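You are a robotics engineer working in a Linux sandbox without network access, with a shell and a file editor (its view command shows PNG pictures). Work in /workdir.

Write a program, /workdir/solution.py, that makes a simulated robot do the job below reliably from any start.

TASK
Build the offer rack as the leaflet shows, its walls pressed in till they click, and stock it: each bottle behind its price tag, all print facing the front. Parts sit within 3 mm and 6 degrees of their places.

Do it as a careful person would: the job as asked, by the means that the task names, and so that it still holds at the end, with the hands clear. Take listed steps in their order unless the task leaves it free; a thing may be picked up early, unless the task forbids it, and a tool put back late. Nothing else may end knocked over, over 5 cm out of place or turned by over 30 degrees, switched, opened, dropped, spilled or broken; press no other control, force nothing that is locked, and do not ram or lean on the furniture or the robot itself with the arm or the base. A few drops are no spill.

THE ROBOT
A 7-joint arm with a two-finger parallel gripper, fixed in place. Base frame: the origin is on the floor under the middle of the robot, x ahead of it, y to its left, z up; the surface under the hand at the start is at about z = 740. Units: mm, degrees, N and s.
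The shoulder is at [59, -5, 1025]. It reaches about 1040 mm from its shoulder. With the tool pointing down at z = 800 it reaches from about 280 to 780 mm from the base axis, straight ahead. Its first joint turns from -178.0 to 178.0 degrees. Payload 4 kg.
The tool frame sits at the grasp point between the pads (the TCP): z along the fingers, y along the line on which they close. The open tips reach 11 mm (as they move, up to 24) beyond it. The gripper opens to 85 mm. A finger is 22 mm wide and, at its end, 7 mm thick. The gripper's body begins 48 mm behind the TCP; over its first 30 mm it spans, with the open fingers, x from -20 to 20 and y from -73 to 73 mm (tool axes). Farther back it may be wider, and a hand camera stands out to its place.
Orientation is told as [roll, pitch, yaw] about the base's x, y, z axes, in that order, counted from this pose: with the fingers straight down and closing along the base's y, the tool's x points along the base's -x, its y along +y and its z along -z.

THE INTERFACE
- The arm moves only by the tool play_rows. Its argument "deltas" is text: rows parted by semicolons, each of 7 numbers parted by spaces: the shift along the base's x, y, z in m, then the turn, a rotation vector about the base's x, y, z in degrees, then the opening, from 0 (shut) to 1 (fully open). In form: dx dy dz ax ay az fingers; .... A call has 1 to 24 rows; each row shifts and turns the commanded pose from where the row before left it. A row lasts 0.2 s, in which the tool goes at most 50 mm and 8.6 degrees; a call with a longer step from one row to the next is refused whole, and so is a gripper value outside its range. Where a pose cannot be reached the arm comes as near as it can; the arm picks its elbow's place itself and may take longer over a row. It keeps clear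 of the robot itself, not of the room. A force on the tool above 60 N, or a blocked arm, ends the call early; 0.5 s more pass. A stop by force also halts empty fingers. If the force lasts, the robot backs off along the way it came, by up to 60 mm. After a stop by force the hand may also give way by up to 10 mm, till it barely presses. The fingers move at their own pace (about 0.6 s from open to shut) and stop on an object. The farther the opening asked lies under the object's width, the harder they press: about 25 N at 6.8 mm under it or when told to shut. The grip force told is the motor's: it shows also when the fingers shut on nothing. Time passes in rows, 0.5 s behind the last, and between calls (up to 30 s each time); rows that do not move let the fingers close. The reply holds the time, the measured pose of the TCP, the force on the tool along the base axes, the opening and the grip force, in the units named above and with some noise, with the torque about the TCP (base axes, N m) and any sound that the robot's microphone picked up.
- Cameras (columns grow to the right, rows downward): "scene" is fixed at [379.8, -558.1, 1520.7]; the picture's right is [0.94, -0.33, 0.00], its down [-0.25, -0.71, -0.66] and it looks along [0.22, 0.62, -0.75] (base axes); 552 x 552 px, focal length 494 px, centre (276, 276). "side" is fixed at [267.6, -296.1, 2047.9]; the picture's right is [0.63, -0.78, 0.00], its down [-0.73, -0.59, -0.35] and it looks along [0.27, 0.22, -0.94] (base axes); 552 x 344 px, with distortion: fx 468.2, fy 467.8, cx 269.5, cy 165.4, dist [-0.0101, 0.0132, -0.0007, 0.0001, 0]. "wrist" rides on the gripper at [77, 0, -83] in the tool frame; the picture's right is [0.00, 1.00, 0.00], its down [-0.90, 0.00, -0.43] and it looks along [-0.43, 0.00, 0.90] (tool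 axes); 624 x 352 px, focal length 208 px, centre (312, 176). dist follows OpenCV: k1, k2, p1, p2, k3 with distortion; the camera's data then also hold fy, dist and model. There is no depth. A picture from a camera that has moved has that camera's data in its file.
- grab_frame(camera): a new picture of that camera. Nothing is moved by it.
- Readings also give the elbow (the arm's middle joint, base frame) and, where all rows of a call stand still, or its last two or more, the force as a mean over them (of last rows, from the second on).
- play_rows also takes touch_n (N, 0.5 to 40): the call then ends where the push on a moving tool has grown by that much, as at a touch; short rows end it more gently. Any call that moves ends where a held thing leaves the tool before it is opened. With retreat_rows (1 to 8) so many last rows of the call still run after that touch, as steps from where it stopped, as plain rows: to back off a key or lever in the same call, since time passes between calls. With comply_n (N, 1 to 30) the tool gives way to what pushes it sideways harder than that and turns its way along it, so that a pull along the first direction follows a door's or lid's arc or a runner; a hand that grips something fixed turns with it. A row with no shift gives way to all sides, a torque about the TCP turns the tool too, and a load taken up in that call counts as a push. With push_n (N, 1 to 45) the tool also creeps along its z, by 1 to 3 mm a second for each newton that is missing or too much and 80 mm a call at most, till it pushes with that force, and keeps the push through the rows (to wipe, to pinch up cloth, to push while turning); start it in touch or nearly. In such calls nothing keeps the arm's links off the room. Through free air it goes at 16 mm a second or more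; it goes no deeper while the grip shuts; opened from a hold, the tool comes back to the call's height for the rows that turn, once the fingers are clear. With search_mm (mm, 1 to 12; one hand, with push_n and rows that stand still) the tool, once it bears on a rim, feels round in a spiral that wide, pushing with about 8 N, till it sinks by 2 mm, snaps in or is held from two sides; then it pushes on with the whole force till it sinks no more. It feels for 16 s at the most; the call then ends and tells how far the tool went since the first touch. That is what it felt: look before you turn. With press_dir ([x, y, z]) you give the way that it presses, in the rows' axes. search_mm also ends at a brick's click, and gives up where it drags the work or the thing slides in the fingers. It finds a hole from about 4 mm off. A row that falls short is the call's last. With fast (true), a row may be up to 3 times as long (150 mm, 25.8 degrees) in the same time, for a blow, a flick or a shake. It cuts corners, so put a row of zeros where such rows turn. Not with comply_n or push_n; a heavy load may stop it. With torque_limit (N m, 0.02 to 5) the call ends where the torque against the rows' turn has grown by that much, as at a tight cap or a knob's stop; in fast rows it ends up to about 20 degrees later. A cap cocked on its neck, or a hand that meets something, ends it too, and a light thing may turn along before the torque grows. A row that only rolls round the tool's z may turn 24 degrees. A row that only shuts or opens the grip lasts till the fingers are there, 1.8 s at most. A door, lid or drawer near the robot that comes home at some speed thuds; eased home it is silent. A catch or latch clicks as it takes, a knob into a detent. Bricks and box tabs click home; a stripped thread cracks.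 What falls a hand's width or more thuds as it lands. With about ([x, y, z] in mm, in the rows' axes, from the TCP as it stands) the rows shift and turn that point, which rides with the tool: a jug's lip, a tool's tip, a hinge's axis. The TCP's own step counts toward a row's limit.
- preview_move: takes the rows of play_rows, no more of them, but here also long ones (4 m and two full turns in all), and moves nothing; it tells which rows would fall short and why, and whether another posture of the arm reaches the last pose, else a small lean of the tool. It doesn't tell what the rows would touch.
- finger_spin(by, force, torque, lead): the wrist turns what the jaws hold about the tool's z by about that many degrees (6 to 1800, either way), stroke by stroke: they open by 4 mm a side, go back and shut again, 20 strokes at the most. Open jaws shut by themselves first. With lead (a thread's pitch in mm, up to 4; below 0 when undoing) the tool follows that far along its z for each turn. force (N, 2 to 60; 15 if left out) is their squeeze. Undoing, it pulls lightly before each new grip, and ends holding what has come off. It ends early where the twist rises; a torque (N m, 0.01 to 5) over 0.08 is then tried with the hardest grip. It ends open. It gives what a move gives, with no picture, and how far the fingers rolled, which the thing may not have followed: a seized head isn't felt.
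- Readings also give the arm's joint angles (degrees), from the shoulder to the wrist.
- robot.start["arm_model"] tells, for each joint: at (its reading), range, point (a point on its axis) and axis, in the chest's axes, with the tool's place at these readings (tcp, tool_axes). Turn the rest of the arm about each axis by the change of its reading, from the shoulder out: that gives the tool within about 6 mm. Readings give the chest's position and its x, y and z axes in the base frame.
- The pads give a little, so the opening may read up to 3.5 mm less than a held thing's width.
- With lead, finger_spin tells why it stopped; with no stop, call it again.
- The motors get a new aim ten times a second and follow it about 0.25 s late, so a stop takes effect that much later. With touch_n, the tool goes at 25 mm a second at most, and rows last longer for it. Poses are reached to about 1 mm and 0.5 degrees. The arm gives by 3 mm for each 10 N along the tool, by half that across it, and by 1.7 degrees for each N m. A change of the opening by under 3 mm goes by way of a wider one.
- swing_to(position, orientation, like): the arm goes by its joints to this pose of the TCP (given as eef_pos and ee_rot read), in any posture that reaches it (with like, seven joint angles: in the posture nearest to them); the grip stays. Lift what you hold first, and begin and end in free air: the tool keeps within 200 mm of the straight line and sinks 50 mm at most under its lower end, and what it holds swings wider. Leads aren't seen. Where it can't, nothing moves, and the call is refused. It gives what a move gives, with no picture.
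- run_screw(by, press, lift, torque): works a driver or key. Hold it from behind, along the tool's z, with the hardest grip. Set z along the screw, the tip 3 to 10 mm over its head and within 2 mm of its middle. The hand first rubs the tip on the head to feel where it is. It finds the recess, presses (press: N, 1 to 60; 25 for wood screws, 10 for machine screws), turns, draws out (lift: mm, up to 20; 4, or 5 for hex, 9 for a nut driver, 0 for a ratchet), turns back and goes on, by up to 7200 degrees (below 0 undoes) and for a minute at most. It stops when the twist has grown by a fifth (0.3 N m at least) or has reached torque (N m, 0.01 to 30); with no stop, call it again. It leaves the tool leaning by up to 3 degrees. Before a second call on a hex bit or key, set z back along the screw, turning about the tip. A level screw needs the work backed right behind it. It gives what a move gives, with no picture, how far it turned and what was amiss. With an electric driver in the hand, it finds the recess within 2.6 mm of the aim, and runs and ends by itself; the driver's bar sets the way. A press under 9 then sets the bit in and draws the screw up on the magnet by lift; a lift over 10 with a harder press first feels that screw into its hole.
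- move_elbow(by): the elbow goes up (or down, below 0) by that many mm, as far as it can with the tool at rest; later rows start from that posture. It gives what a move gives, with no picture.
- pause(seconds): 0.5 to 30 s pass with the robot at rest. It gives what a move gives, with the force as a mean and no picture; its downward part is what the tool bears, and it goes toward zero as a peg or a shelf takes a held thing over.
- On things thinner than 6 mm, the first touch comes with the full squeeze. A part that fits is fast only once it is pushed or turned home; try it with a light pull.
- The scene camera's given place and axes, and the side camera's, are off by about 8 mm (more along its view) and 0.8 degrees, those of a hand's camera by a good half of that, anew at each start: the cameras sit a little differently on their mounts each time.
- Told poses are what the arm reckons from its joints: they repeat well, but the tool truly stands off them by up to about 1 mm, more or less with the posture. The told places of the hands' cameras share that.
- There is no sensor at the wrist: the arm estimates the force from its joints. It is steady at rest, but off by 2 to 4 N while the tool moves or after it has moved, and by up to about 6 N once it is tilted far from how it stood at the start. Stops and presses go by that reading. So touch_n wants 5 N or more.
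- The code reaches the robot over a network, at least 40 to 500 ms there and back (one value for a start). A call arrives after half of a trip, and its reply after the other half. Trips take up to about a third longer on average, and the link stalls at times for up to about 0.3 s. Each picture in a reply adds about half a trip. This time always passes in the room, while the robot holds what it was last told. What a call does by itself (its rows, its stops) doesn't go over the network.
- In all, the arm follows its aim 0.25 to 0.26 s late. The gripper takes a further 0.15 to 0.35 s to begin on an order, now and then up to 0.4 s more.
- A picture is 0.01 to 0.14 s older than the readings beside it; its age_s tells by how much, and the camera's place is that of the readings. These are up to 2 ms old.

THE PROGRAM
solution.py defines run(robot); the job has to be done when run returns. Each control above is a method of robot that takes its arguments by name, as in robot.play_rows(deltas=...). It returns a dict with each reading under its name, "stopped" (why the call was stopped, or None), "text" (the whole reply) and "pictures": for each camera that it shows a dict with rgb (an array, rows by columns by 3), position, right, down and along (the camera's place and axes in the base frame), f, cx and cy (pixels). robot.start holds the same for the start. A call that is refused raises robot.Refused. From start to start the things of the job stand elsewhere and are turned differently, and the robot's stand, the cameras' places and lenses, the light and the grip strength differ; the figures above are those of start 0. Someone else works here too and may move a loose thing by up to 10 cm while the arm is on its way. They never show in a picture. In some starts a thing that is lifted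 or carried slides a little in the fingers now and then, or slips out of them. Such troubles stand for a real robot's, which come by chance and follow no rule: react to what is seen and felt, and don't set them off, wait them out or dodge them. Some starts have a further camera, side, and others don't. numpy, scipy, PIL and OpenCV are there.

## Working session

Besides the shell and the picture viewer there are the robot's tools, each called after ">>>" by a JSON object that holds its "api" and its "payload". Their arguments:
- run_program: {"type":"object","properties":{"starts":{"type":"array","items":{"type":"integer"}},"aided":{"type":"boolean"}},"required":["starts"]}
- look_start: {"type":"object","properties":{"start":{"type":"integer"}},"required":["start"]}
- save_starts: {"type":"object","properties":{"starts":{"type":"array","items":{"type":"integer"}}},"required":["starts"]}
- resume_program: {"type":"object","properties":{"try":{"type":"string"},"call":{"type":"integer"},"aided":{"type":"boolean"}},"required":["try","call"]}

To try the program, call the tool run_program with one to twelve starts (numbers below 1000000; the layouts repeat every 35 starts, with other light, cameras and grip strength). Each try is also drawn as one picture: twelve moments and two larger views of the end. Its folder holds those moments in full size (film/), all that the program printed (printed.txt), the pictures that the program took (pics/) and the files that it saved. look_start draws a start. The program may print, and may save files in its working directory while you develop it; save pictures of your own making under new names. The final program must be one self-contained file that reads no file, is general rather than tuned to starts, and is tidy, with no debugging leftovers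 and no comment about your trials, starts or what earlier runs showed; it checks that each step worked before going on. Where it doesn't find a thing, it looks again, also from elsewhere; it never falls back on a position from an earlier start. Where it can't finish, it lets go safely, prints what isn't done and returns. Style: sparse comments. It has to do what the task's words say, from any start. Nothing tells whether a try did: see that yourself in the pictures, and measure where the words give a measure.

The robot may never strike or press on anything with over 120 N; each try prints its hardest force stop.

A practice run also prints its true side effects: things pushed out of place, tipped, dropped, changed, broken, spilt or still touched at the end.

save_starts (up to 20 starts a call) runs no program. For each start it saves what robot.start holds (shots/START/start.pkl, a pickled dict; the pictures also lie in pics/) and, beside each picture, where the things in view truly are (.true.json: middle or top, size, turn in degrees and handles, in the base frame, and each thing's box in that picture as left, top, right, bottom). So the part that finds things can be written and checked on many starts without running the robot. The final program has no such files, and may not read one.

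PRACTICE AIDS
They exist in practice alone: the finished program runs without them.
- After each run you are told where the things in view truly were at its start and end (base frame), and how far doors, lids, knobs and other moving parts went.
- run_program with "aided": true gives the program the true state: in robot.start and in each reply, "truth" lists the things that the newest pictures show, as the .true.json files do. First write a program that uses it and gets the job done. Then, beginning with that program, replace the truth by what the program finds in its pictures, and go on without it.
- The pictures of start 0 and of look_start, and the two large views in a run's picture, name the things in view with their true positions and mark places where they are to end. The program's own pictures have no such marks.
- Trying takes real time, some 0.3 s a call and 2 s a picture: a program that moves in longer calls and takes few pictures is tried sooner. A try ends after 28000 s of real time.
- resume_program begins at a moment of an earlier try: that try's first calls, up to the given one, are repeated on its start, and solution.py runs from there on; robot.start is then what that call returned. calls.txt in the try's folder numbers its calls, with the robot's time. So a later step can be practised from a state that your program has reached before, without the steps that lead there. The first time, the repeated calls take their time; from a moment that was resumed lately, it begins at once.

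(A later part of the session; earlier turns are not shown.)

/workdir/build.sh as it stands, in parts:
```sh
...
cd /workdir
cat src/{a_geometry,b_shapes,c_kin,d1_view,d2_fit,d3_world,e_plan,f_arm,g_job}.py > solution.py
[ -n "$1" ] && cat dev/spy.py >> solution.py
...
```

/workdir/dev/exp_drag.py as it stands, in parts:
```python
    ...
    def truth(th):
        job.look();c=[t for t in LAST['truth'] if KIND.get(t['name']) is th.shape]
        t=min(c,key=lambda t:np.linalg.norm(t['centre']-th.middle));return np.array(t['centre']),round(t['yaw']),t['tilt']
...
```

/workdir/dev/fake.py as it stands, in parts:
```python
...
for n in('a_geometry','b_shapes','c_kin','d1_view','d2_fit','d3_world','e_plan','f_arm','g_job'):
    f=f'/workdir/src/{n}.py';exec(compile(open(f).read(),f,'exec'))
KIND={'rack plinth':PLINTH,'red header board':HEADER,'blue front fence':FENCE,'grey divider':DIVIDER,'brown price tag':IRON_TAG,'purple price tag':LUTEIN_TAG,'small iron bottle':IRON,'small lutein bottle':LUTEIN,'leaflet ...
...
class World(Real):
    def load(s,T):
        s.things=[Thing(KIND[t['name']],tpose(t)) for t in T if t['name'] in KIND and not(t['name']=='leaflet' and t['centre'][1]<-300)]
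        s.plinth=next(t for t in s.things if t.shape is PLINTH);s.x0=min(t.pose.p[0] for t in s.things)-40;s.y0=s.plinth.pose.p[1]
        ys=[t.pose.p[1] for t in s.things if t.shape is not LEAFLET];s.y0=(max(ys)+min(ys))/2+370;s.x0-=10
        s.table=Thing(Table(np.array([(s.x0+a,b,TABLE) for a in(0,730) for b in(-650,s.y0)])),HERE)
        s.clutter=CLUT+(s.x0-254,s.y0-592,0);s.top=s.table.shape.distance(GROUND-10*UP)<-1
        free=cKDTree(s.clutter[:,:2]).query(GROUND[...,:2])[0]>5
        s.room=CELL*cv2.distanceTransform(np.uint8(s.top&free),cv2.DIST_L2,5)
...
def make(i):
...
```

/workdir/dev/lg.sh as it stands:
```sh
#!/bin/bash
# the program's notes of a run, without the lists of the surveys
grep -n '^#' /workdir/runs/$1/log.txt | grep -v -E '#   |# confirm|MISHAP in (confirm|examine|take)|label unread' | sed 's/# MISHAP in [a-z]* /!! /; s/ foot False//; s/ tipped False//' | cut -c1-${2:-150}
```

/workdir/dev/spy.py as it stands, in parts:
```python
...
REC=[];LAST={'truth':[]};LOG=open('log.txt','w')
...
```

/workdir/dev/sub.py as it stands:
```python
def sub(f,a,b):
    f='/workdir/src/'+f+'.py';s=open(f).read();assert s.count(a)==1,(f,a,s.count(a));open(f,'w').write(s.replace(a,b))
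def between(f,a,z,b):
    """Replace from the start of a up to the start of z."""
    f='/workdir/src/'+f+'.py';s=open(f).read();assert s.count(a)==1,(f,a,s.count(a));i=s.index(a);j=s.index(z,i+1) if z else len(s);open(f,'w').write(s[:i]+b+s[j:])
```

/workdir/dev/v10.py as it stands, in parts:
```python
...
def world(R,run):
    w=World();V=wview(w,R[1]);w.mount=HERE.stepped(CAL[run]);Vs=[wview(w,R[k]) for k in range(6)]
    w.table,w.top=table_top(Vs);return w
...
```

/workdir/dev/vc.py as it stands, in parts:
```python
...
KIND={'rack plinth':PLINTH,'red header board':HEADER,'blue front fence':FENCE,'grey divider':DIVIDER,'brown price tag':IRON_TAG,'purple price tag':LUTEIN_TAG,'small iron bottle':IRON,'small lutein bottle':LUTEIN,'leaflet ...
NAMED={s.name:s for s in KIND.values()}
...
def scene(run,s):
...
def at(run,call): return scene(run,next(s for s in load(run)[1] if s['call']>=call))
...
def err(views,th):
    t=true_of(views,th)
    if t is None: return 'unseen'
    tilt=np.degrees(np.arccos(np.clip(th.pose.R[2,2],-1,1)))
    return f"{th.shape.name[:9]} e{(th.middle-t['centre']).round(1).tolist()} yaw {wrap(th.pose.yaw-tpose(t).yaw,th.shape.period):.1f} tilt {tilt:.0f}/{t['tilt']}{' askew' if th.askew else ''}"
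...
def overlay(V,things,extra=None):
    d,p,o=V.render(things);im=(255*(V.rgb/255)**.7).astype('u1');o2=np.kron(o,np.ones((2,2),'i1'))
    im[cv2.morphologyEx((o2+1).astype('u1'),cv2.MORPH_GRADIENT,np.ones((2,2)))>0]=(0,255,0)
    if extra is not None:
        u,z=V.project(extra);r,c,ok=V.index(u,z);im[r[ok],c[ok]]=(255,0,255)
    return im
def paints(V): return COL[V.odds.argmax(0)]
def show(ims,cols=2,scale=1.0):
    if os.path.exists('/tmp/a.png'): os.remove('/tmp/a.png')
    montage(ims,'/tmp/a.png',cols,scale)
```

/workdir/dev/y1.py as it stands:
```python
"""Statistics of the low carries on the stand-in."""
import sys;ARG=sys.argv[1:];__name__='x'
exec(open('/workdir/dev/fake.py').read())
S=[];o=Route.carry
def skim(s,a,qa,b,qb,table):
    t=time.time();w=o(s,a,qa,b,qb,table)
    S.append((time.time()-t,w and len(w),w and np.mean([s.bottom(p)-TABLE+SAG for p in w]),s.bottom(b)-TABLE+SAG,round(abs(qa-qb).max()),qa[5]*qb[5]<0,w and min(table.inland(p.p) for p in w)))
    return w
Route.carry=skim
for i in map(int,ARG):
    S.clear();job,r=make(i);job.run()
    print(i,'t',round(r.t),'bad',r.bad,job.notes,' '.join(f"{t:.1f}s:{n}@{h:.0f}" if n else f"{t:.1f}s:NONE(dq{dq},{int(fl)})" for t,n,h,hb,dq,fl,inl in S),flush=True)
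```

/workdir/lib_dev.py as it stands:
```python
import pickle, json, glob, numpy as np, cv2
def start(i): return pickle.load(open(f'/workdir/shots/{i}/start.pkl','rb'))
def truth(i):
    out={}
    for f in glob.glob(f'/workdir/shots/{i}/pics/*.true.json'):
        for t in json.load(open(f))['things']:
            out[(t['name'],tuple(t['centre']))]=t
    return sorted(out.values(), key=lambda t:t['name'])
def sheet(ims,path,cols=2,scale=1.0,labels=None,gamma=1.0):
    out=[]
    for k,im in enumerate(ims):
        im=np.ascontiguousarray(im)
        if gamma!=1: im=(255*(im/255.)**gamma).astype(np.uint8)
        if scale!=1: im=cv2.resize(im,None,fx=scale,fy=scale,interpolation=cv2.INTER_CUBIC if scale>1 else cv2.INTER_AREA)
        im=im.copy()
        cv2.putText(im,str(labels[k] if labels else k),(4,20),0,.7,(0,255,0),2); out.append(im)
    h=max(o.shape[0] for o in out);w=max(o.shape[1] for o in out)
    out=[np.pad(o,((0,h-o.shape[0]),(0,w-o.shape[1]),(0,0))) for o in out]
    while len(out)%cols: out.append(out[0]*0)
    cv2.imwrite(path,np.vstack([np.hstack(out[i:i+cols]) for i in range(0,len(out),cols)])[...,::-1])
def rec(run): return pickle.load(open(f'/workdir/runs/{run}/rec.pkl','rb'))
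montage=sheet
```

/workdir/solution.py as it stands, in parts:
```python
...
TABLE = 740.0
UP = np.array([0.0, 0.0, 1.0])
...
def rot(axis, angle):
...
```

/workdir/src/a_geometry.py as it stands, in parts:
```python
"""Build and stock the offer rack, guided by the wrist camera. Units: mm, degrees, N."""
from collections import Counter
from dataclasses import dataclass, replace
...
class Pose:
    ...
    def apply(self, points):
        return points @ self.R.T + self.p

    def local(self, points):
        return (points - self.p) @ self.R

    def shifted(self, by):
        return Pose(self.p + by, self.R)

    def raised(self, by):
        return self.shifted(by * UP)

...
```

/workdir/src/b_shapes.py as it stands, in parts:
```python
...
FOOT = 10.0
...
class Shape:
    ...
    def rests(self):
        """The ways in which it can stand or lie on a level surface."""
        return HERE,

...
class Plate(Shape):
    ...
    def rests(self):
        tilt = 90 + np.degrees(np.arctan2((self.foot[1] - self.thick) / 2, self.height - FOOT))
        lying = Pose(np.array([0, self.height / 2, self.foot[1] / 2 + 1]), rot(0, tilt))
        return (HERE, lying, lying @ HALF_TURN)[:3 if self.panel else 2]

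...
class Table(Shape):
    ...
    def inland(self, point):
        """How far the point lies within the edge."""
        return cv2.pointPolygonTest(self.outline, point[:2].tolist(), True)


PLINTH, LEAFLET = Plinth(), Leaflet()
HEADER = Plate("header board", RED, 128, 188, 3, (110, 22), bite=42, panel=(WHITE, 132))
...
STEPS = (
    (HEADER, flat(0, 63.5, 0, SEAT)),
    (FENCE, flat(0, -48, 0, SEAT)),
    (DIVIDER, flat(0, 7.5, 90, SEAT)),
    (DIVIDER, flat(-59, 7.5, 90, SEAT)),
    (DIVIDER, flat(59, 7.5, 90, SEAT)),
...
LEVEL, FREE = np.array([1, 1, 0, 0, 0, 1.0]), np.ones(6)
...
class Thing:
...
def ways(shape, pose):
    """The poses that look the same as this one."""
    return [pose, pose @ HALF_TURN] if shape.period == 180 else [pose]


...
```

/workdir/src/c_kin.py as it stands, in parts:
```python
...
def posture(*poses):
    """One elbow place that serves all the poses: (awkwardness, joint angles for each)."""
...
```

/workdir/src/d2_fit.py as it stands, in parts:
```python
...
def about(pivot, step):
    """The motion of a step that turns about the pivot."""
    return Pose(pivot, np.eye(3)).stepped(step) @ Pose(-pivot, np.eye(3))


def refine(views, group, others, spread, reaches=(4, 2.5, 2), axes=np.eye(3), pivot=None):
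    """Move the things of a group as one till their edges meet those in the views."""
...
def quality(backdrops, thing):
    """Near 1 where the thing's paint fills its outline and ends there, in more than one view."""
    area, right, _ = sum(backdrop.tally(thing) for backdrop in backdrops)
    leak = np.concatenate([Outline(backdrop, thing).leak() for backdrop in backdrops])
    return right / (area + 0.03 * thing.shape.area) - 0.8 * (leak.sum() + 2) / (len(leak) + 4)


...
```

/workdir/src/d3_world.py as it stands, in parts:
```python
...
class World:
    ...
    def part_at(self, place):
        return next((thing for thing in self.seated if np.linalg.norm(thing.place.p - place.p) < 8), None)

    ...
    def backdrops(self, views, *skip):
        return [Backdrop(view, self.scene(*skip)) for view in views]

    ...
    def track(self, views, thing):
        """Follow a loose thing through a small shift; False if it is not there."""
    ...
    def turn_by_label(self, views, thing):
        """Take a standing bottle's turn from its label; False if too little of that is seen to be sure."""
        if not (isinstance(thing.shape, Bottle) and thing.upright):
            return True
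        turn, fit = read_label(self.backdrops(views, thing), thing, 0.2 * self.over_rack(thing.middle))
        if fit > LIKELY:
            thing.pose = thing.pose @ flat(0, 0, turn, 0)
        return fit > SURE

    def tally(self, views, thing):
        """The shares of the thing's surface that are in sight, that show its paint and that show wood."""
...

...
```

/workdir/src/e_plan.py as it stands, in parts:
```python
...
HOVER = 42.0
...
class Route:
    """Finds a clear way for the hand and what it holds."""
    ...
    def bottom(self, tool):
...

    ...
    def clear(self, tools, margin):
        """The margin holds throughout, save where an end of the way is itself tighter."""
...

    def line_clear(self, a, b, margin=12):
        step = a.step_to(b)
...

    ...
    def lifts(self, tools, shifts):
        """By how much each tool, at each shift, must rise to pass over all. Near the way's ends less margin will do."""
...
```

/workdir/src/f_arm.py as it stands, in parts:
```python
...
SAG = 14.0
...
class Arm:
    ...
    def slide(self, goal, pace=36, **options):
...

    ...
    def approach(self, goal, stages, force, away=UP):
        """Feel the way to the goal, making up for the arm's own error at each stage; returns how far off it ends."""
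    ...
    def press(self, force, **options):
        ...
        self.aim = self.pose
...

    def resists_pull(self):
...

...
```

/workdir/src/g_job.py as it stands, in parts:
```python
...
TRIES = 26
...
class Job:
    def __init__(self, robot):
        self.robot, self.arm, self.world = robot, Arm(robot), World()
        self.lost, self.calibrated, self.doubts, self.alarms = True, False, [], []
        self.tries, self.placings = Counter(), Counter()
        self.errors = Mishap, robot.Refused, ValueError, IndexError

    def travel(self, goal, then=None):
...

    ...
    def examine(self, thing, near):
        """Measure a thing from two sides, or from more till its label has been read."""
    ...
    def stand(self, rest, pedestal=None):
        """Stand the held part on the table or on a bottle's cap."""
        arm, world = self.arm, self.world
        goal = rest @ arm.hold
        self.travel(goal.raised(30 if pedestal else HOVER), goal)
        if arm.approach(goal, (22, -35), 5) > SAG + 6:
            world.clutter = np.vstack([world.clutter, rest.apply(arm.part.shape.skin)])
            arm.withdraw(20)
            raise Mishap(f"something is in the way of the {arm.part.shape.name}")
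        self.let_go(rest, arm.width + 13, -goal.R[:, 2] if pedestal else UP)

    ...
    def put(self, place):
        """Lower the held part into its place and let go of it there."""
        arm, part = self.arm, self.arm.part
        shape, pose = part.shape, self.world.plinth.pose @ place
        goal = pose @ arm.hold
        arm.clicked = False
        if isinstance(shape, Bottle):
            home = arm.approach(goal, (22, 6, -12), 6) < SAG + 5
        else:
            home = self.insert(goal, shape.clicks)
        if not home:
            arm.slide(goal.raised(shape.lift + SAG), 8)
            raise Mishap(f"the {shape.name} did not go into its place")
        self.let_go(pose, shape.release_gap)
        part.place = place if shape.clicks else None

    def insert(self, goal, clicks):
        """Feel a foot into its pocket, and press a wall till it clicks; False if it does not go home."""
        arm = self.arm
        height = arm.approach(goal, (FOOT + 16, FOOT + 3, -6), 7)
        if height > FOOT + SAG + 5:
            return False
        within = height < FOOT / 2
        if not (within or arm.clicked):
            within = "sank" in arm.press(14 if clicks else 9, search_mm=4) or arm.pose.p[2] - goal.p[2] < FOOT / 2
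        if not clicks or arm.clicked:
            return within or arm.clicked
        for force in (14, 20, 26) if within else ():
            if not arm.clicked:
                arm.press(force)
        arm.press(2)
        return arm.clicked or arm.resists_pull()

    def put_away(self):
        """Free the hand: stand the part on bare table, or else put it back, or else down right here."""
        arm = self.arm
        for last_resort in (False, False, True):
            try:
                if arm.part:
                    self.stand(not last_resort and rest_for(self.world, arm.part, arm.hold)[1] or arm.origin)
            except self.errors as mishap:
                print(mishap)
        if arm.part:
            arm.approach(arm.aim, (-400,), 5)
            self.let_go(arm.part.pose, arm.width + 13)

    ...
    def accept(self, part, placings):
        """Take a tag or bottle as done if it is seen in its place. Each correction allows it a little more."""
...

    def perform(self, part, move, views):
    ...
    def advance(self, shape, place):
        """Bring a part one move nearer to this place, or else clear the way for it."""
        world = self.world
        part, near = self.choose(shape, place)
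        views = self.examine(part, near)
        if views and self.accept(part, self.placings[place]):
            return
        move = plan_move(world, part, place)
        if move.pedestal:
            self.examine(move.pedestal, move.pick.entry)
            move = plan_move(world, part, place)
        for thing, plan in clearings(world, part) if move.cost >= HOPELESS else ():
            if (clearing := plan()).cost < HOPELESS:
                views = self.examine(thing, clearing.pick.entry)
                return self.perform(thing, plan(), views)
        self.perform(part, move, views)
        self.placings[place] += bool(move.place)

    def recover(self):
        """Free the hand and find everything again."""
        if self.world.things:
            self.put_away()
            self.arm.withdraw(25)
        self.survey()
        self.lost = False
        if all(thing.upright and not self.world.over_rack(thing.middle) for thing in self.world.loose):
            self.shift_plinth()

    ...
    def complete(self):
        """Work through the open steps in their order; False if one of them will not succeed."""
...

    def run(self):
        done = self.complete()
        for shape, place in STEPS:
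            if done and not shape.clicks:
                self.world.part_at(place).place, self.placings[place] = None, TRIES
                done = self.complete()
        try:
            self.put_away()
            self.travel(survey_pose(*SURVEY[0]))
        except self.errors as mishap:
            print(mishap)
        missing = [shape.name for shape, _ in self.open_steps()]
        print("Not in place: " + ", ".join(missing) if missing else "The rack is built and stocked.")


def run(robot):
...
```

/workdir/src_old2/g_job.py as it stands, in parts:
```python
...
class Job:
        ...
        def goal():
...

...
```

View /tmp/a.png

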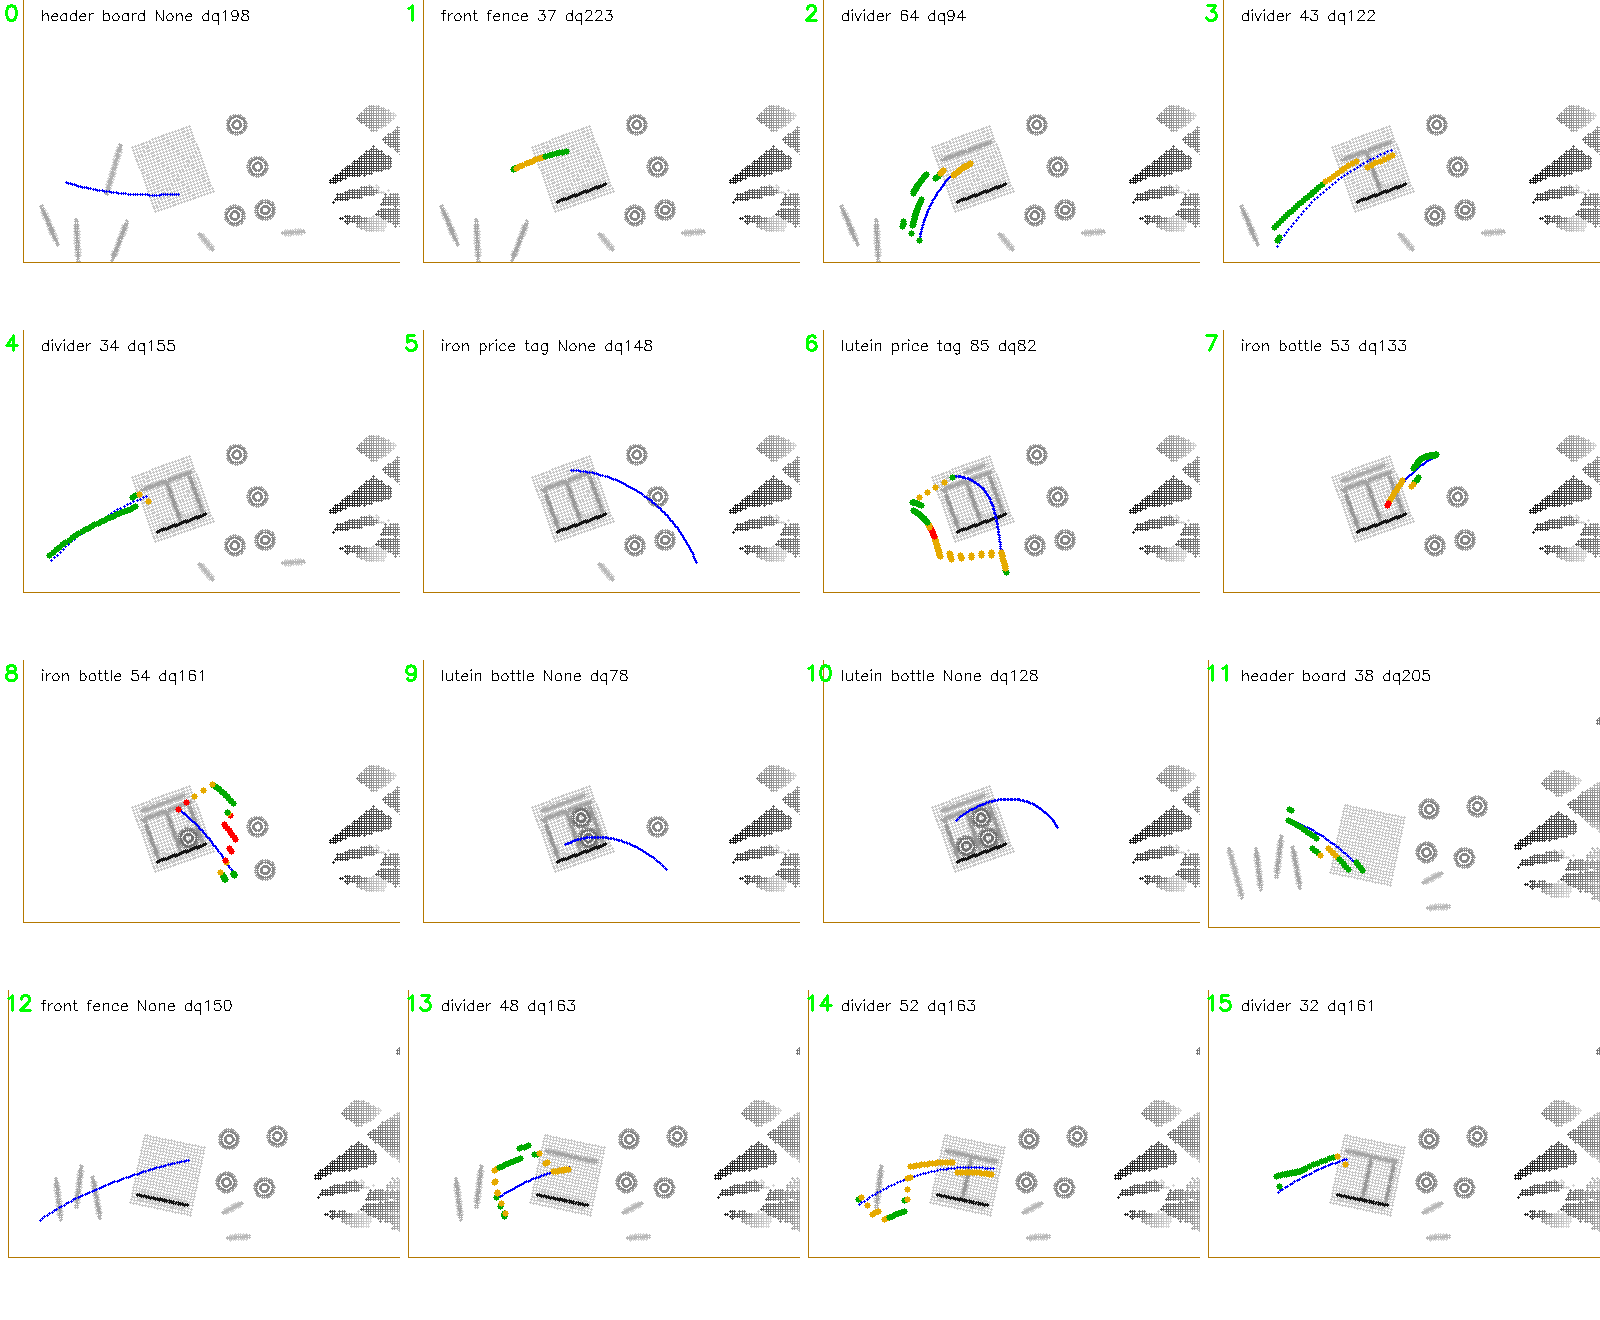

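```bash
cd /workdir; cat > dev/y3.py <<'E'
import sys;ARG=sys.argv[1:];__name__='x'
src=open('/workdir/dev/fake.py').read().replace("exec(compile(open(f).read(),f,'exec'))","exec(compile(open(f).read().replace('        return np.inf, None\\n\\n    def carry','        WHY.append(\"nopath\" if last not in ways else [(k,len(way),round(posture(a,b)[0]-limit,1),self.line_clear(a,b)) for k,(a,b) in enumerate(pairwise(way)) if not(posture(a,b)[0]<limit+3 and self.line_clear(a,b))][:2])\\n        return np.inf, None\\n\\n    def carry'),f,'exec'))")
WHY=[];exec(src)
o=Route.carry
def carry(s,*a):
    WHY.clear();w=o(s,*a)
    if not w: print(job.arm.part.shape.name,str(WHY).replace('np.float64',''))
    return w
Route.carry=carry
for i in map(int,ARG):
    job,r=make(i);job.run()
E
export OMP_NUM_THREADS=1; (python3 dev/y3.py 2 3 4 5 > /tmp/y1a.txt 2>&1 &  python3 dev/y3.py 6 7 8 10 > /tmp/y1b.txt 2>&1; wait); cat /tmp/y1a.txt /tmp/y1b.txt | grep -v stocked
```

```text
front fence [[(33, 69, (inf), True), (34, 69, (inf), True)], [(22, 70, (inf), True), (23, 70, (inf), True)], [(21, 70, (inf), True), (22, 70, (inf), True)]]
iron bottle [[(30, 65, (inf), True), (31, 65, (inf), True)], [(30, 65, (inf), True), (31, 65, (inf), True)], [(28, 65, (inf), True), (29, 65, (inf), True)]]
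front fence [[(20, 47, (inf), True), (21, 47, (inf), True)], [(30, 48, (inf), True), (31, 48, (inf), True)], [(19, 46, (inf), True), (20, 46, (inf), True)]]
divider [[(7, 49, (inf), True), (8, 49, (inf), True)], [(4, 49, (inf), True), (5, 49, (inf), True)], [(2, 49, (inf), True), (3, 49, (inf), True)]]
header board [[(1, 55, (inf), True), (2, 55, (inf), True)], [(3, 55, (inf), True), (4, 55, (inf), True)], [(2, 55, (inf), True), (3, 55, (inf), True)]]
iron price tag [[(67, 84, (inf), True), (68, 84, (inf), True)], [(66, 84, (inf), True), (67, 84, (inf), True)], [(63, 83, (inf), True), (64, 83, (inf), True)]]
lutein bottle ['nopath', 'nopath', 'nopath']
lutein bottle [[(59, 84, (inf), True), (60, 84, (inf), True)], [(60, 85, (inf), True), (61, 85, (inf), True)], [(46, 84, (inf), True), (47, 84, (inf), True)]]
iron bottle [[(65, 77, (inf), True), (66, 77, (inf), True)], [(64, 76, (inf), True), (65, 76, (inf), True)], [(62, 76, (inf), True), (63, 76, (inf), True)]]
lutein bottle [[(54, 63, (inf), True), (55, 63, (inf), True)], [(53, 62, (inf), True), (54, 62, (inf), True)], [(52, 62, (inf), True), (53, 62, (inf), True)]]
front fence [[(36, 87, (inf), True), (37, 87, (inf), True)], [(30, 87, (inf), True), (31, 87, (inf), True)], [(34, 87, (inf), True), (35, 87, (inf), True)]]
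header board [[(2, 77, (inf), True), (3, 77, (inf), True)], [(2, 76, (inf), True), (3, 76, (inf), True)], [(3, 76, (inf), True), (4, 76, (inf), True)]]
iron price tag [[(82, 89, (inf), True), (83, 89, (inf), True)], [(82, 89, (inf), True), (83, 89, (inf), True)], [(82, 89, (inf), True), (83, 89, (inf), True)]]
iron bottle [[(21, 46, (inf), True), (22, 46, (inf), True)], [(20, 46, (inf), True), (21, 46, (inf), True)], [(19, 46, (inf), True), (20, 46, (inf), True)]]
lutein bottle ['nopath', 'nopath', 'nopath']
lutein bottle [[(51, 65, (inf), True), (52, 65, (inf), True)], [(50, 65, (inf), True), (51, 65, (inf), True)], [(49, 65, (inf), True), (50, 65, (inf), True)]]
front fence [[(9, 62, (inf), True), (10, 62, (inf), True)], [(4, 62, (inf), True), (5, 62, (inf), True)], [(3, 61, (inf), True), (4, 61, (inf), True)]]
divider [[(22, 54, (inf), True), (23, 54, (inf), True)], [(28, 54, (inf), True), (29, 54, (inf), True)], [(18, 53, (inf), True), (19, 53, (inf), True)]]
iron bottle ['nopath', 'nopath', 'nopath']
```

```bash
cd /workdir; python3 - <<'E'
exec(open('/workdir/dev/sub.py').read())
between('e_plan','        queue, ways = [(0.0, first, None)]','        if last in ways:','''        queue, ways = [(0.0, first, None)], {None: []}
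        while queue and last not in ways:
            cost, cell, before = heappop(queue)
            if cell in ways:
                continue
            pose = spine[cell[0]].shifted(shifts[cell[1]]).raised(lifts[cell])
            way = ways[before] + [pose]
            z = max(pose.p[2] for pose in way[-2:])
            if any(posture(pose.raised(z - pose.p[2]) if z > pose.p[2] + 2 else pose)[0] > limit for pose in way[-2:]):
                continue
            ways[cell] = way
            edge = table.inland(pose.apply(self.load.mean(0)))
            risk = (self.bottom(pose) - TABLE + SAG) / HOVER + np.clip(90 - edge, 0, 120) / 25
            for step in (1, -1), (1, 0), (1, 1), (0, -1), (0, 1):
                to = cell[0] + step[0], cell[1] + step[1]
                if to[0] < len(spine) and 0 <= to[1] < len(shifts):
                    climb = abs(spine[to[0]].p[2] + lifts[to] - pose.p[2])
                    heappush(queue, (cost + risk * np.hypot(*step) + climb / 12, to, cell))
''')
E
export OMP_NUM_THREADS=1; (python3 dev/y3.py 2 3 4 5 > /tmp/y1a.txt 2>&1 &  python3 dev/y3.py 6 7 8 10 > /tmp/y1b.txt 2>&1; wait); cat /tmp/y1a.txt /tmp/y1b.txt | grep -v stocked;  (python3 dev/y1.py 12 13 14 15 16 17 > /tmp/y1a.txt 2>&1 &  python3 dev/y1.py 18 19 20 21 22 23 > /tmp/y1b.txt 2>&1; wait); cat /tmp/y1a.txt /tmp/y1b.txt | grep -v stocked
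```

```text
header board ['nopath', 'nopath', 'nopath']
lutein bottle ['nopath', 'nopath', 'nopath']
lutein bottle ['nopath', 'nopath', 'nopath']
iron bottle ['nopath', 'nopath', 'nopath']
lutein bottle ['nopath', 'nopath', 'nopath']
iron bottle ['nopath', 'nopath', 'nopath']
12 t 823 bad 0 ['lutein pick 6'] 0.6s:24@46 1.1s:35@70 2.2s:77@54 1.5s:50@47 1.0s:36@54 1.1s:40@61 1.6s:57@44 2.4s:91@61 1.5s:60@56
13 t 778 bad 0 [] 1.2s:55@48 1.5s:55@51 0.6s:19@64 1.1s:37@45 0.6s:25@56 1.4s:48@59 1.0s:37@57 1.8s:72@51 1.5s:51@61 1.7s:73@51 0.9s:40@52
14 t 758 bad 0 ['iron p pick 6'] 0.6s:26@61 1.3s:47@55 1.0s:34@50 1.1s:53@44 1.7s:53@55 1.6s:60@46 1.6s:59@45 1.5s:57@53 0.7s:27@58 1.0s:46@53 0.8s:40@51
15 t 825 bad 0 ['header pick 9', 'lutein pick 4', 'stand lutein'] 1.3s:55@49 0.5s:21@83 1.4s:52@80 1.6s:55@101 1.0s:49@105 1.0s:32@63 0.8s:33@42 0.9s:29@48 1.0s:48@65 0.5s:21@74 0.6s:27@71
16 t 777 bad 0 [] 0.8s:37@54 0.8s:34@46 0.9s:44@56 0.5s:27@55 0.6s:33@46 1.2s:50@45 1.3s:51@43 0.6s:23@69 0.8s:40@52 0.7s:33@58 0.8s:41@52
17 t 782 bad 0 ['lutein pick 10'] 1.6s:61@50 1.2s:47@45 1.0s:50@47 0.6s:23@55 1.6s:58@52 2.1s:77@89 0.8s:31@85 1.1s:45@50 1.7s:70@68 0.9s:38@51
18 t 829 bad 0 ['stand lutein'] 0.6s:21@54 1.0s:40@50 0.6s:16@54 0.4s:16@50 1.1s:54@49 1.1s:42@48 1.0s:36@43 0.8s:30@109 1.2s:55@50 0.5s:24@42 1.2s:57@51 1.1s:50@50
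19 t 834 bad 0 [] 1.8s:73@44 1.7s:70@47 0.8s:26@54 1.1s:52@67 0.5s:19@47 1.7s:59@61 1.3s:42@68 1.0s:NONE(dq256,0) 0.8s:44@86 1.9s:67@71 1.5s:58@49
20 t 796 bad 0 [] 0.8s:43@50 0.9s:38@67 0.6s:18@59 0.4s:17@48 1.0s:52@51 0.9s:38@44 0.9s:35@44 1.5s:65@51 1.1s:58@49 0.9s:39@55 0.7s:37@55
21 t 788 bad 0 ['divide pick 4'] 0.7s:24@55 1.4s:46@84 2.0s:NONE(dq194,0) 1.6s:55@96 0.6s:70@141 0.6s:24@57 0.6s:23@44 2.4s:91@67 1.1s:55@70 1.6s:73@53 0.6s:27@56
22 t 747 bad 0 [] 2.4s:102@43 0.7s:32@48 0.6s:25@53 0.5s:28@46 0.6s:24@47 1.6s:54@63 1.3s:43@44 2.0s:94@57 1.6s:58@59 1.4s:58@79 1.1s:45@60
23 t 837 bad 0 [] 1.2s:45@48 0.7s:28@46 1.5s:60@47 0.7s:28@58 1.2s:58@44 1.7s:57@65 2.0s:70@61 0.8s:36@66 1.1s:52@49 1.2s:NONE(dq243,0) 1.1s:60@49
```

```bash
cd /workdir; python3 - <<'E'
exec(open('/workdir/dev/sub.py').read())
# ---- tolerance for a part that has slid in the fingers; pecking for the tall wall
sub('g_job','if arm.approach(goal, (22, -35), 5) > SAG + 6:','if arm.approach(goal, (22, -35), 5) > arm.part.shape.bite + 2:')
sub('g_job','home = arm.approach(goal, (22, 6, -12), 6) < SAG + 5','home = arm.approach(goal, (22, 6, -12), 6) < shape.bite + 1')
sub('g_job','home = self.insert(goal, shape.clicks)','home = self.insert(goal, shape)')
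between('g_job','    def insert(self','    def put_away','''    def insert(self, goal, shape):
        """Feel a foot into its pocket, and press a wall till it clicks; False if it does not go home."""
        arm = self.arm
        height = arm.approach(goal, (FOOT + 16, FOOT + 3, -6), 7)
        if arm.clicked or height > FOOT + SAG + 5:
            return arm.clicked
        within = height < FOOT / 2
        if not within and shape is HEADER:
            within = self.dab(goal, height)
        if not (within or arm.clicked):
            within = "sank" in arm.press(14 if shape.clicks else 9, search_mm=4) or arm.pose.p[2] - goal.p[2] < FOOT / 2
        if not shape.clicks or arm.clicked:
            return within or arm.clicked
        for force in (14, 20, 26) if within else ():
            if not arm.clicked:
                arm.press(force)
        arm.press(2)
        return arm.clicked or arm.resists_pull()

    def dab(self, goal, rim):
        """Try the foot at points round its aim: a tall wall would only tilt if it were rubbed about."""
        arm = self.arm
        for radius, heading in product((1.8, 3.4), (90, 270, 0, 180, 45, 225, 135, 315)):
            spot = goal.shifted(self.world.plinth.pose.R @ rot(2, heading) @ (radius, 0, 0))
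            arm.slide(goal.raised(rim + 7), 4)
            if arm.approach(spot, (rim + 5, rim - 14), 7) < rim - 4.5 or arm.clicked:
                return True
        return False

''')
# ---- a correction makes up for what the last one missed by
sub('g_job','''        self.tries, self.placings = Counter(), Counter()
''','''        self.tries, self.placings, self.misses = Counter(), Counter(), defaultdict(lambda: np.zeros(3))
''')
sub('a_geometry','from collections import Counter','from collections import Counter, defaultdict')
sub('g_job','''        self.perform(part, move, views)
        self.placings[place] += bool(move.place)
''','''        if move.nudge and isinstance(shape, Bottle):
            if self.placings[place] > 1:
                self.misses[place] += 0.7 * (world.plinth.pose.local(part.pose.p) - move.place.p) * (1, 1, 0)
            move = replace(move, place=move.place.shifted(-self.misses[place].clip(-2, 2)))
        self.perform(part, move, views)
        self.placings[place] += bool(move.place)
''')
# ---- last check: places only, since the rear labels are hidden by then
sub('d3_world','''        if not (isinstance(thing.shape, Bottle) and thing.upright):
            return True''','''        if not (isinstance(thing.shape, Bottle) and thing.upright) or thing.place:
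            return True''')
between('g_job','    def run(self):','        try:\n            self.put_away()\n            self.travel(survey','''    def check(self, part):
        """Look at a tag or bottle once more, and take it as loose again if it has been put out of place."""
        try:
            self.examine(part, self.arm.aim)
            self.accept(part, TRIES)
        except self.errors as mishap:
            print(mishap)
            part.place, self.lost = None, True

    def run(self):
        for shape, place in STEPS:
            if self.complete() and not shape.clicks:
                self.check(self.world.part_at(place))
        self.complete()
''')
E
sed -n '/def open_steps/,$p' src/g_job.py; dev/lg.sh 015_start107 160 | head -120
```

```text
    def open_steps(self):
        return [(shape, place) for shape, place in STEPS if not self.world.part_at(place)]

    def complete(self):
        """Work through the open steps in their order; False if one of them will not succeed."""
        while steps := self.open_steps():
            self.tries[steps[0]] += 1
            if self.tries[steps[0]] > TRIES:
                return False
            try:
                self.recover() if self.lost else self.advance(*steps[0])
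            except self.errors as mishap:
                print(mishap)
                self.lost = True
        return True

    def check(self, part):
        """Look at a tag or bottle once more, and take it as loose again if it has been put out of place."""
        try:
            self.examine(part, self.arm.aim)
            self.accept(part, TRIES)
        except self.errors as mishap:
            print(mishap)
            part.place, self.lost = None, True

    def run(self):
        for shape, place in STEPS:
            if self.complete() and not shape.clicks:
                self.check(self.world.part_at(place))
        self.complete()
        try:
            self.put_away()
            self.travel(survey_pose(*SURVEY[0]))
        except self.errors as mishap:
            print(mishap)
        missing = [shape.name for shape, _ in self.open_steps()]
        print("Not in place: " + ", ".join(missing) if missing else "The rack is built and stocked.")


def run(robot):
    Job(robot).run()
13:# found 6 missing ['front fence'] 
43:# found 12 missing [] 
66:# found 16 missing [] 
86:# examined 2 header board at [661, 542, 834] e[0.9, -1.3, 0.0] yaw 0.6 tilt 0/0
97:# took header board lean 0 cost 4.9 gap 38 tipped True
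98:# DROP header board play_rows row 0 of 6 hold lean 0 from [660.0, 541.0, 740.0]
111:!! the header board did not go into its place
140:# found 6 missing ['front fence'] 
171:# found 12 missing [] 
191:# examined 2 header board at [464, -15, 834] e[-0.5, -2.0, 0.0] yaw -0.9 tilt 0/0
202:# took header board lean 8 cost 0.0 gap 22
217:!! the header board did not go into its place
240:# found 6 missing ['front fence'] 
267:# found 12 missing [] 
287:# examined 2 header board at [565, -13, 834] e[0.4, -1.7, 0.0] yaw 0.3 tilt 0/0
298:# took header board lean 0 cost 0.0 gap 22
301:# DROP header board swing_to row 6 of 12 hold lean 0 from [564.0, -13.0, 896.0]
303:!! the header board slipped out of the fingers
318:# found 6 missing [] 
338:# examined 2 header board at [619, 247, 745] e[1.8, 0.9, -15.9] yaw 0.6 tilt 91/92 askew
344:# examined 2 lutein bottle at [505, 88, 782] e[-0.1, -1.2, 0.5] yaw 0.4 tilt 0/0
352:!! the header board has shifted
368:# found 6 missing ['front fence'] 
397:# found 12 missing [] 
417:# examined 2 header board at [616, 248, 749] e[-1.3, 1.5, -12.2] yaw 0.6 tilt 92/92 askew
424:# examined 2 lutein bottle at [504, 88, 782] e[-0.9, -1.4, 0.5] yaw -0.8 tilt 0/0
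433:!! the header board is not where it was
449:# found 7 missing ['front fence'] 
475:# found 13 missing [] 
495:# examined 2 header board at [616, 247, 746] e[-0.7, 1.4, -15.4] yaw -0.8 tilt 95/92 askew
501:# examined 2 lutein bottle at [505, 88, 782] e[-0.3, -1.1, 0.5] yaw -0.4 tilt 0/0
509:!! the header board has shifted
525:# found 7 missing [] 
545:# examined 2 header board at [616, 247, 751] e[-1.1, 1.1, -10.2] yaw 0.5 tilt 92/92 askew
552:# examined 2 lutein bottle at [504, 88, 782] e[-0.7, -1.3, 0.5] yaw -0.7 tilt 0/0
561:!! the header board has shifted
577:# found 7 missing [] 
597:# examined 2 header board at [618, 247, 745] e[1.4, 0.8, -16.3] yaw 0.3 tilt 93/92 askew
606:# examined 2 lutein bottle at [504, 88, 782] e[-0.8, -1.2, 0.5] yaw -2.2 tilt 0/0
615:!! the header board has shifted
631:# found 7 missing ['front fence'] 
658:# found 13 missing [] 
678:# examined 2 header board at [618, 247, 745] e[1.4, 0.6, -16.2] yaw 0.1 tilt 93/92 askew
684:# examined 2 lutein bottle at [505, 88, 782] e[0.1, -1.3, 0.5] yaw -0.1 tilt 0/0
696:!! the fingers met something above the header board
711:# found 6 missing ['front fence'] 
738:# found 12 missing [] 
758:# examined 2 header board at [619, 248, 743] e[2.4, 1.7, -18.3] yaw 0.5 tilt 92/92 askew
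764:# examined 2 lutein bottle at [505, 88, 782] e[0.1, -1.5, 0.5] yaw 0.7 tilt 0/0
775:# took header board lean 90 cost 1.9 gap 24 foot True
776:# DROP header board play_rows row 1 of 7 hold lean 90 from [585.0, 155.0, 747.0]
778:!! the header board slipped out of the fingers
795:# found 6 missing [] 
815:# examined 2 header board at [616, 246, 747] e[0.5, 1.2, -14.9] yaw 0.0 tilt 91/90 askew
824:# examined 2 lutein bottle at [505, 87, 782] e[-0.1, -2.2, 0.5] yaw 1.4 tilt 0/0
832:!! the header board has shifted
848:# found 6 missing ['front fence'] 
875:# found 12 missing [] 
895:# examined 2 header board at [617, 246, 748] e[0.5, 0.9, -14.5] yaw -0.2 tilt 92/90 askew
905:# examined 3 lutein bottle at [505, 87, 782] e[-0.2, -2.1, 0.5] yaw 0.6 tilt 0/0
915:# took header board lean 90 cost 2.1 gap 24 foot True
936:# examined 2 header board at [505, 87, 919] e[0.2, 0.2, 0.0] yaw -1.0 tilt 0/0
948:# took header board lean 40 cost 0.1 gap 22
961:!! the plinth is not where it was
986:# found 6 missing [] 
```

```bash
cd /workdir; cat > dev/z1.py <<'E'
"""Tracking of things that lie askew (or are taken to), against the truth."""
exec(open('/workdir/dev/vc.py').read())
import glob
def odd(t,sh):
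    if t['tilt']<3: return False
    z=t['centre'][2]-TABLE
    return not(abs(z-24.5)<1.6 if isinstance(sh,Bottle) else any(abs(z-r.apply(sh.height/2*UP)[2])<2.5 for r in sh.rests()[1:]))
for run in sorted(os.path.basename(r) for a in sys.argv[1:] for r in glob.glob(f'/workdir/runs/{a}*')):
    try: REC,SN=load(run)
    except Exception: continue
    n=0
    for s in SN:
        if s['kind']!='confirm' or s['thing'] is None: continue
        nm,p,pl,a=s['things'][s['thing']];th=Thing(NAMED[nm],Pose(*p))
        if th.shape is PLINTH: continue
        c=[t for k,_,_ in s['views'][::-1] for t in REC[k][1].get('truth',[]) if KIND.get(t['name']) is th.shape]
        t=min(c,key=lambda t:np.linalg.norm(t['centre']-th.middle),default=None)
        if t is None or np.linalg.norm(t['centre']-th.middle)>50 or not(a or odd(t,th.shape)): continue
        n+=1
        if run=='015_start107' and n%3: continue
        w,views,th,held=scene(run,s);b=err(views,th);t0=time.time();ok=w.track(views,th)
        print(run[4:],s['call'],len(views),'|',b,'->',err(views,th)[9:],ok,f'q{quality(w.backdrops(views,th),th):.2f} {time.time()-t0:.1f}s',flush=True)
E
python3 dev/z1.py 01 | cut -c1-190
```

```text
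start107 238 2 | header bo e[-0.1, -1.5, 0.2] yaw 0.2 tilt 92/92 askew ->  e[-1.2, 1.5, -12.0] yaw 0.3 tilt 93/92 askew True q0.47 0.1s
start107 287 3 | header bo e[-0.7, 1.4, -15.4] yaw -0.8 tilt 95/92 askew ->  e[0.9, 1.1, -23.2] yaw 0.8 tilt 92/92 askew True q0.49 0.2s
start107 335 2 | header bo e[0.2, -1.4, 0.4] yaw 0.2 tilt 92/92 askew ->  e[-0.1, 1.1, -16.2] yaw -0.7 tilt 95/92 askew True q0.45 0.1s
start107 386 3 | header bo e[1.4, 0.6, -16.2] yaw 0.1 tilt 93/92 askew ->  e[1.4, 0.6, -16.2] yaw 0.1 tilt 93/92 askew False q0.37 0.1s
start107 454 2 | header bo e[0.1, -1.3, -0.3] yaw 0.2 tilt 91/90 askew ->  e[0.2, 1.0, -19.4] yaw 0.3 tilt 91/90 askew True q0.46 0.1s
start107 505 3 | header bo e[0.5, 0.9, -14.5] yaw -0.2 tilt 92/90 askew ->  e[-1.7, -0.3, -18.8] yaw 0.3 tilt 91/90 askew True q0.43 0.1s
start108 55 2 | header bo e[-1.3, 4.6, -13.0] yaw 1.8 tilt 93/77 ->  e[0.4, 1.9, -0.3] yaw -0.3 tilt 77/77 askew True q0.79 0.1s
start108 65 3 | header bo e[1.8, 5.1, -13.0] yaw 3.2 tilt 93/77 ->  e[0.5, 1.9, -0.3] yaw -0.3 tilt 77/77 askew True q0.81 0.1s
start108 84 2 | header bo e[-1.1, 4.5, -13.0] yaw 1.5 tilt 93/77 ->  e[0.3, 1.7, -0.2] yaw -0.2 tilt 77/77 askew True q0.79 0.1s
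start108 92 3 | header bo e[0.3, 1.8, -0.2] yaw -0.3 tilt 77/77 askew ->  e[0.3, 1.7, -0.1] yaw -0.2 tilt 77/77 askew True q0.79 0.1s
start112 92 2 | front fen e[0.3, 1.1, -11.6] yaw 0.1 tilt 97/61 ->  e[0.8, -1.0, -5.8] yaw 0.6 tilt 80/61 askew True q0.51 0.1s
start112 105 3 | front fen e[0.8, -0.9, -5.5] yaw 0.7 tilt 78/61 askew ->  e[-0.0, 0.5, 0.2] yaw 0.1 tilt 59/61 askew True q0.76 0.1s
start112 127 2 | front fen e[0.3, 0.9, -11.6] yaw 0.2 tilt 97/61 ->  e[1.1, -0.5, -6.1] yaw 0.9 tilt 78/61 askew True q0.51 0.1s
start112 162 2 | front fen e[0.1, 0.1, -2.1] yaw 0.2 tilt 65/61 askew ->  e[0.1, 0.4, -0.8] yaw 0.2 tilt 60/61 askew True q0.74 0.0s
start112 192 2 | front fen e[0.1, 0.4, -0.8] yaw 0.2 tilt 60/61 askew ->  e[0.2, 0.4, -1.3] yaw 0.2 tilt 59/61 askew True q0.79 0.0s
start112 204 2 | front fen e[-13.7, -12.0, 10.7] yaw -10.8 tilt 59/98 askew ->  e[-0.3, -0.5, -7.5] yaw 0.8 tilt 61/98 askew True q0.76 0.0s
start112 234 2 | front fen e[0.9, -0.3, -8.6] yaw -0.1 tilt 64/98 askew ->  e[0.4, -0.4, -7.2] yaw -0.6 tilt 81/98 askew True q0.68 0.0s
start112 249 2 | front fen e[-3.8, -4.1, -8.5] yaw 1.2 tilt 81/98 askew ->  e[-0.1, -0.0, -1.0] yaw 0.4 tilt 98/98 askew True q0.85 0.0s
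start112 259 3 | front fen e[0.0, -0.0, -0.3] yaw 0.4 tilt 100/98 askew ->  e[0.0, -0.0, -0.4] yaw 0.3 tilt 100/98 askew True q0.88 0.1s
```

```bash
cd /workdir; cat > dev/x1.py <<'E'
exec(open('/workdir/dev/vc.py').read())
w,views,th,held=at('015_start107',238)
ims=[overlay(v,w.things) for v in views]+[paints(v) for v in views]
print(quality(w.backdrops(views,th),th),[b.tally(th).round() for b in w.backdrops(views,th)])
t=replace(th);refine(views,[t],w.scene(th),3*FREE);print(err(views,t),quality(w.backdrops(views,th),t))
w.track(views,th);ims+=[overlay(v,w.things) for v in views]
show(ims)
E
python3 dev/x1.py
```

```text
0.6285494880675171 [array([19237., 18442.,     3.], dtype=float32), array([22804., 21782.,     0.], dtype=float32)]
header bo e[-0.1, -1.5, 0.1] yaw 0.2 tilt 92/92 askew 0.627949658263378
```

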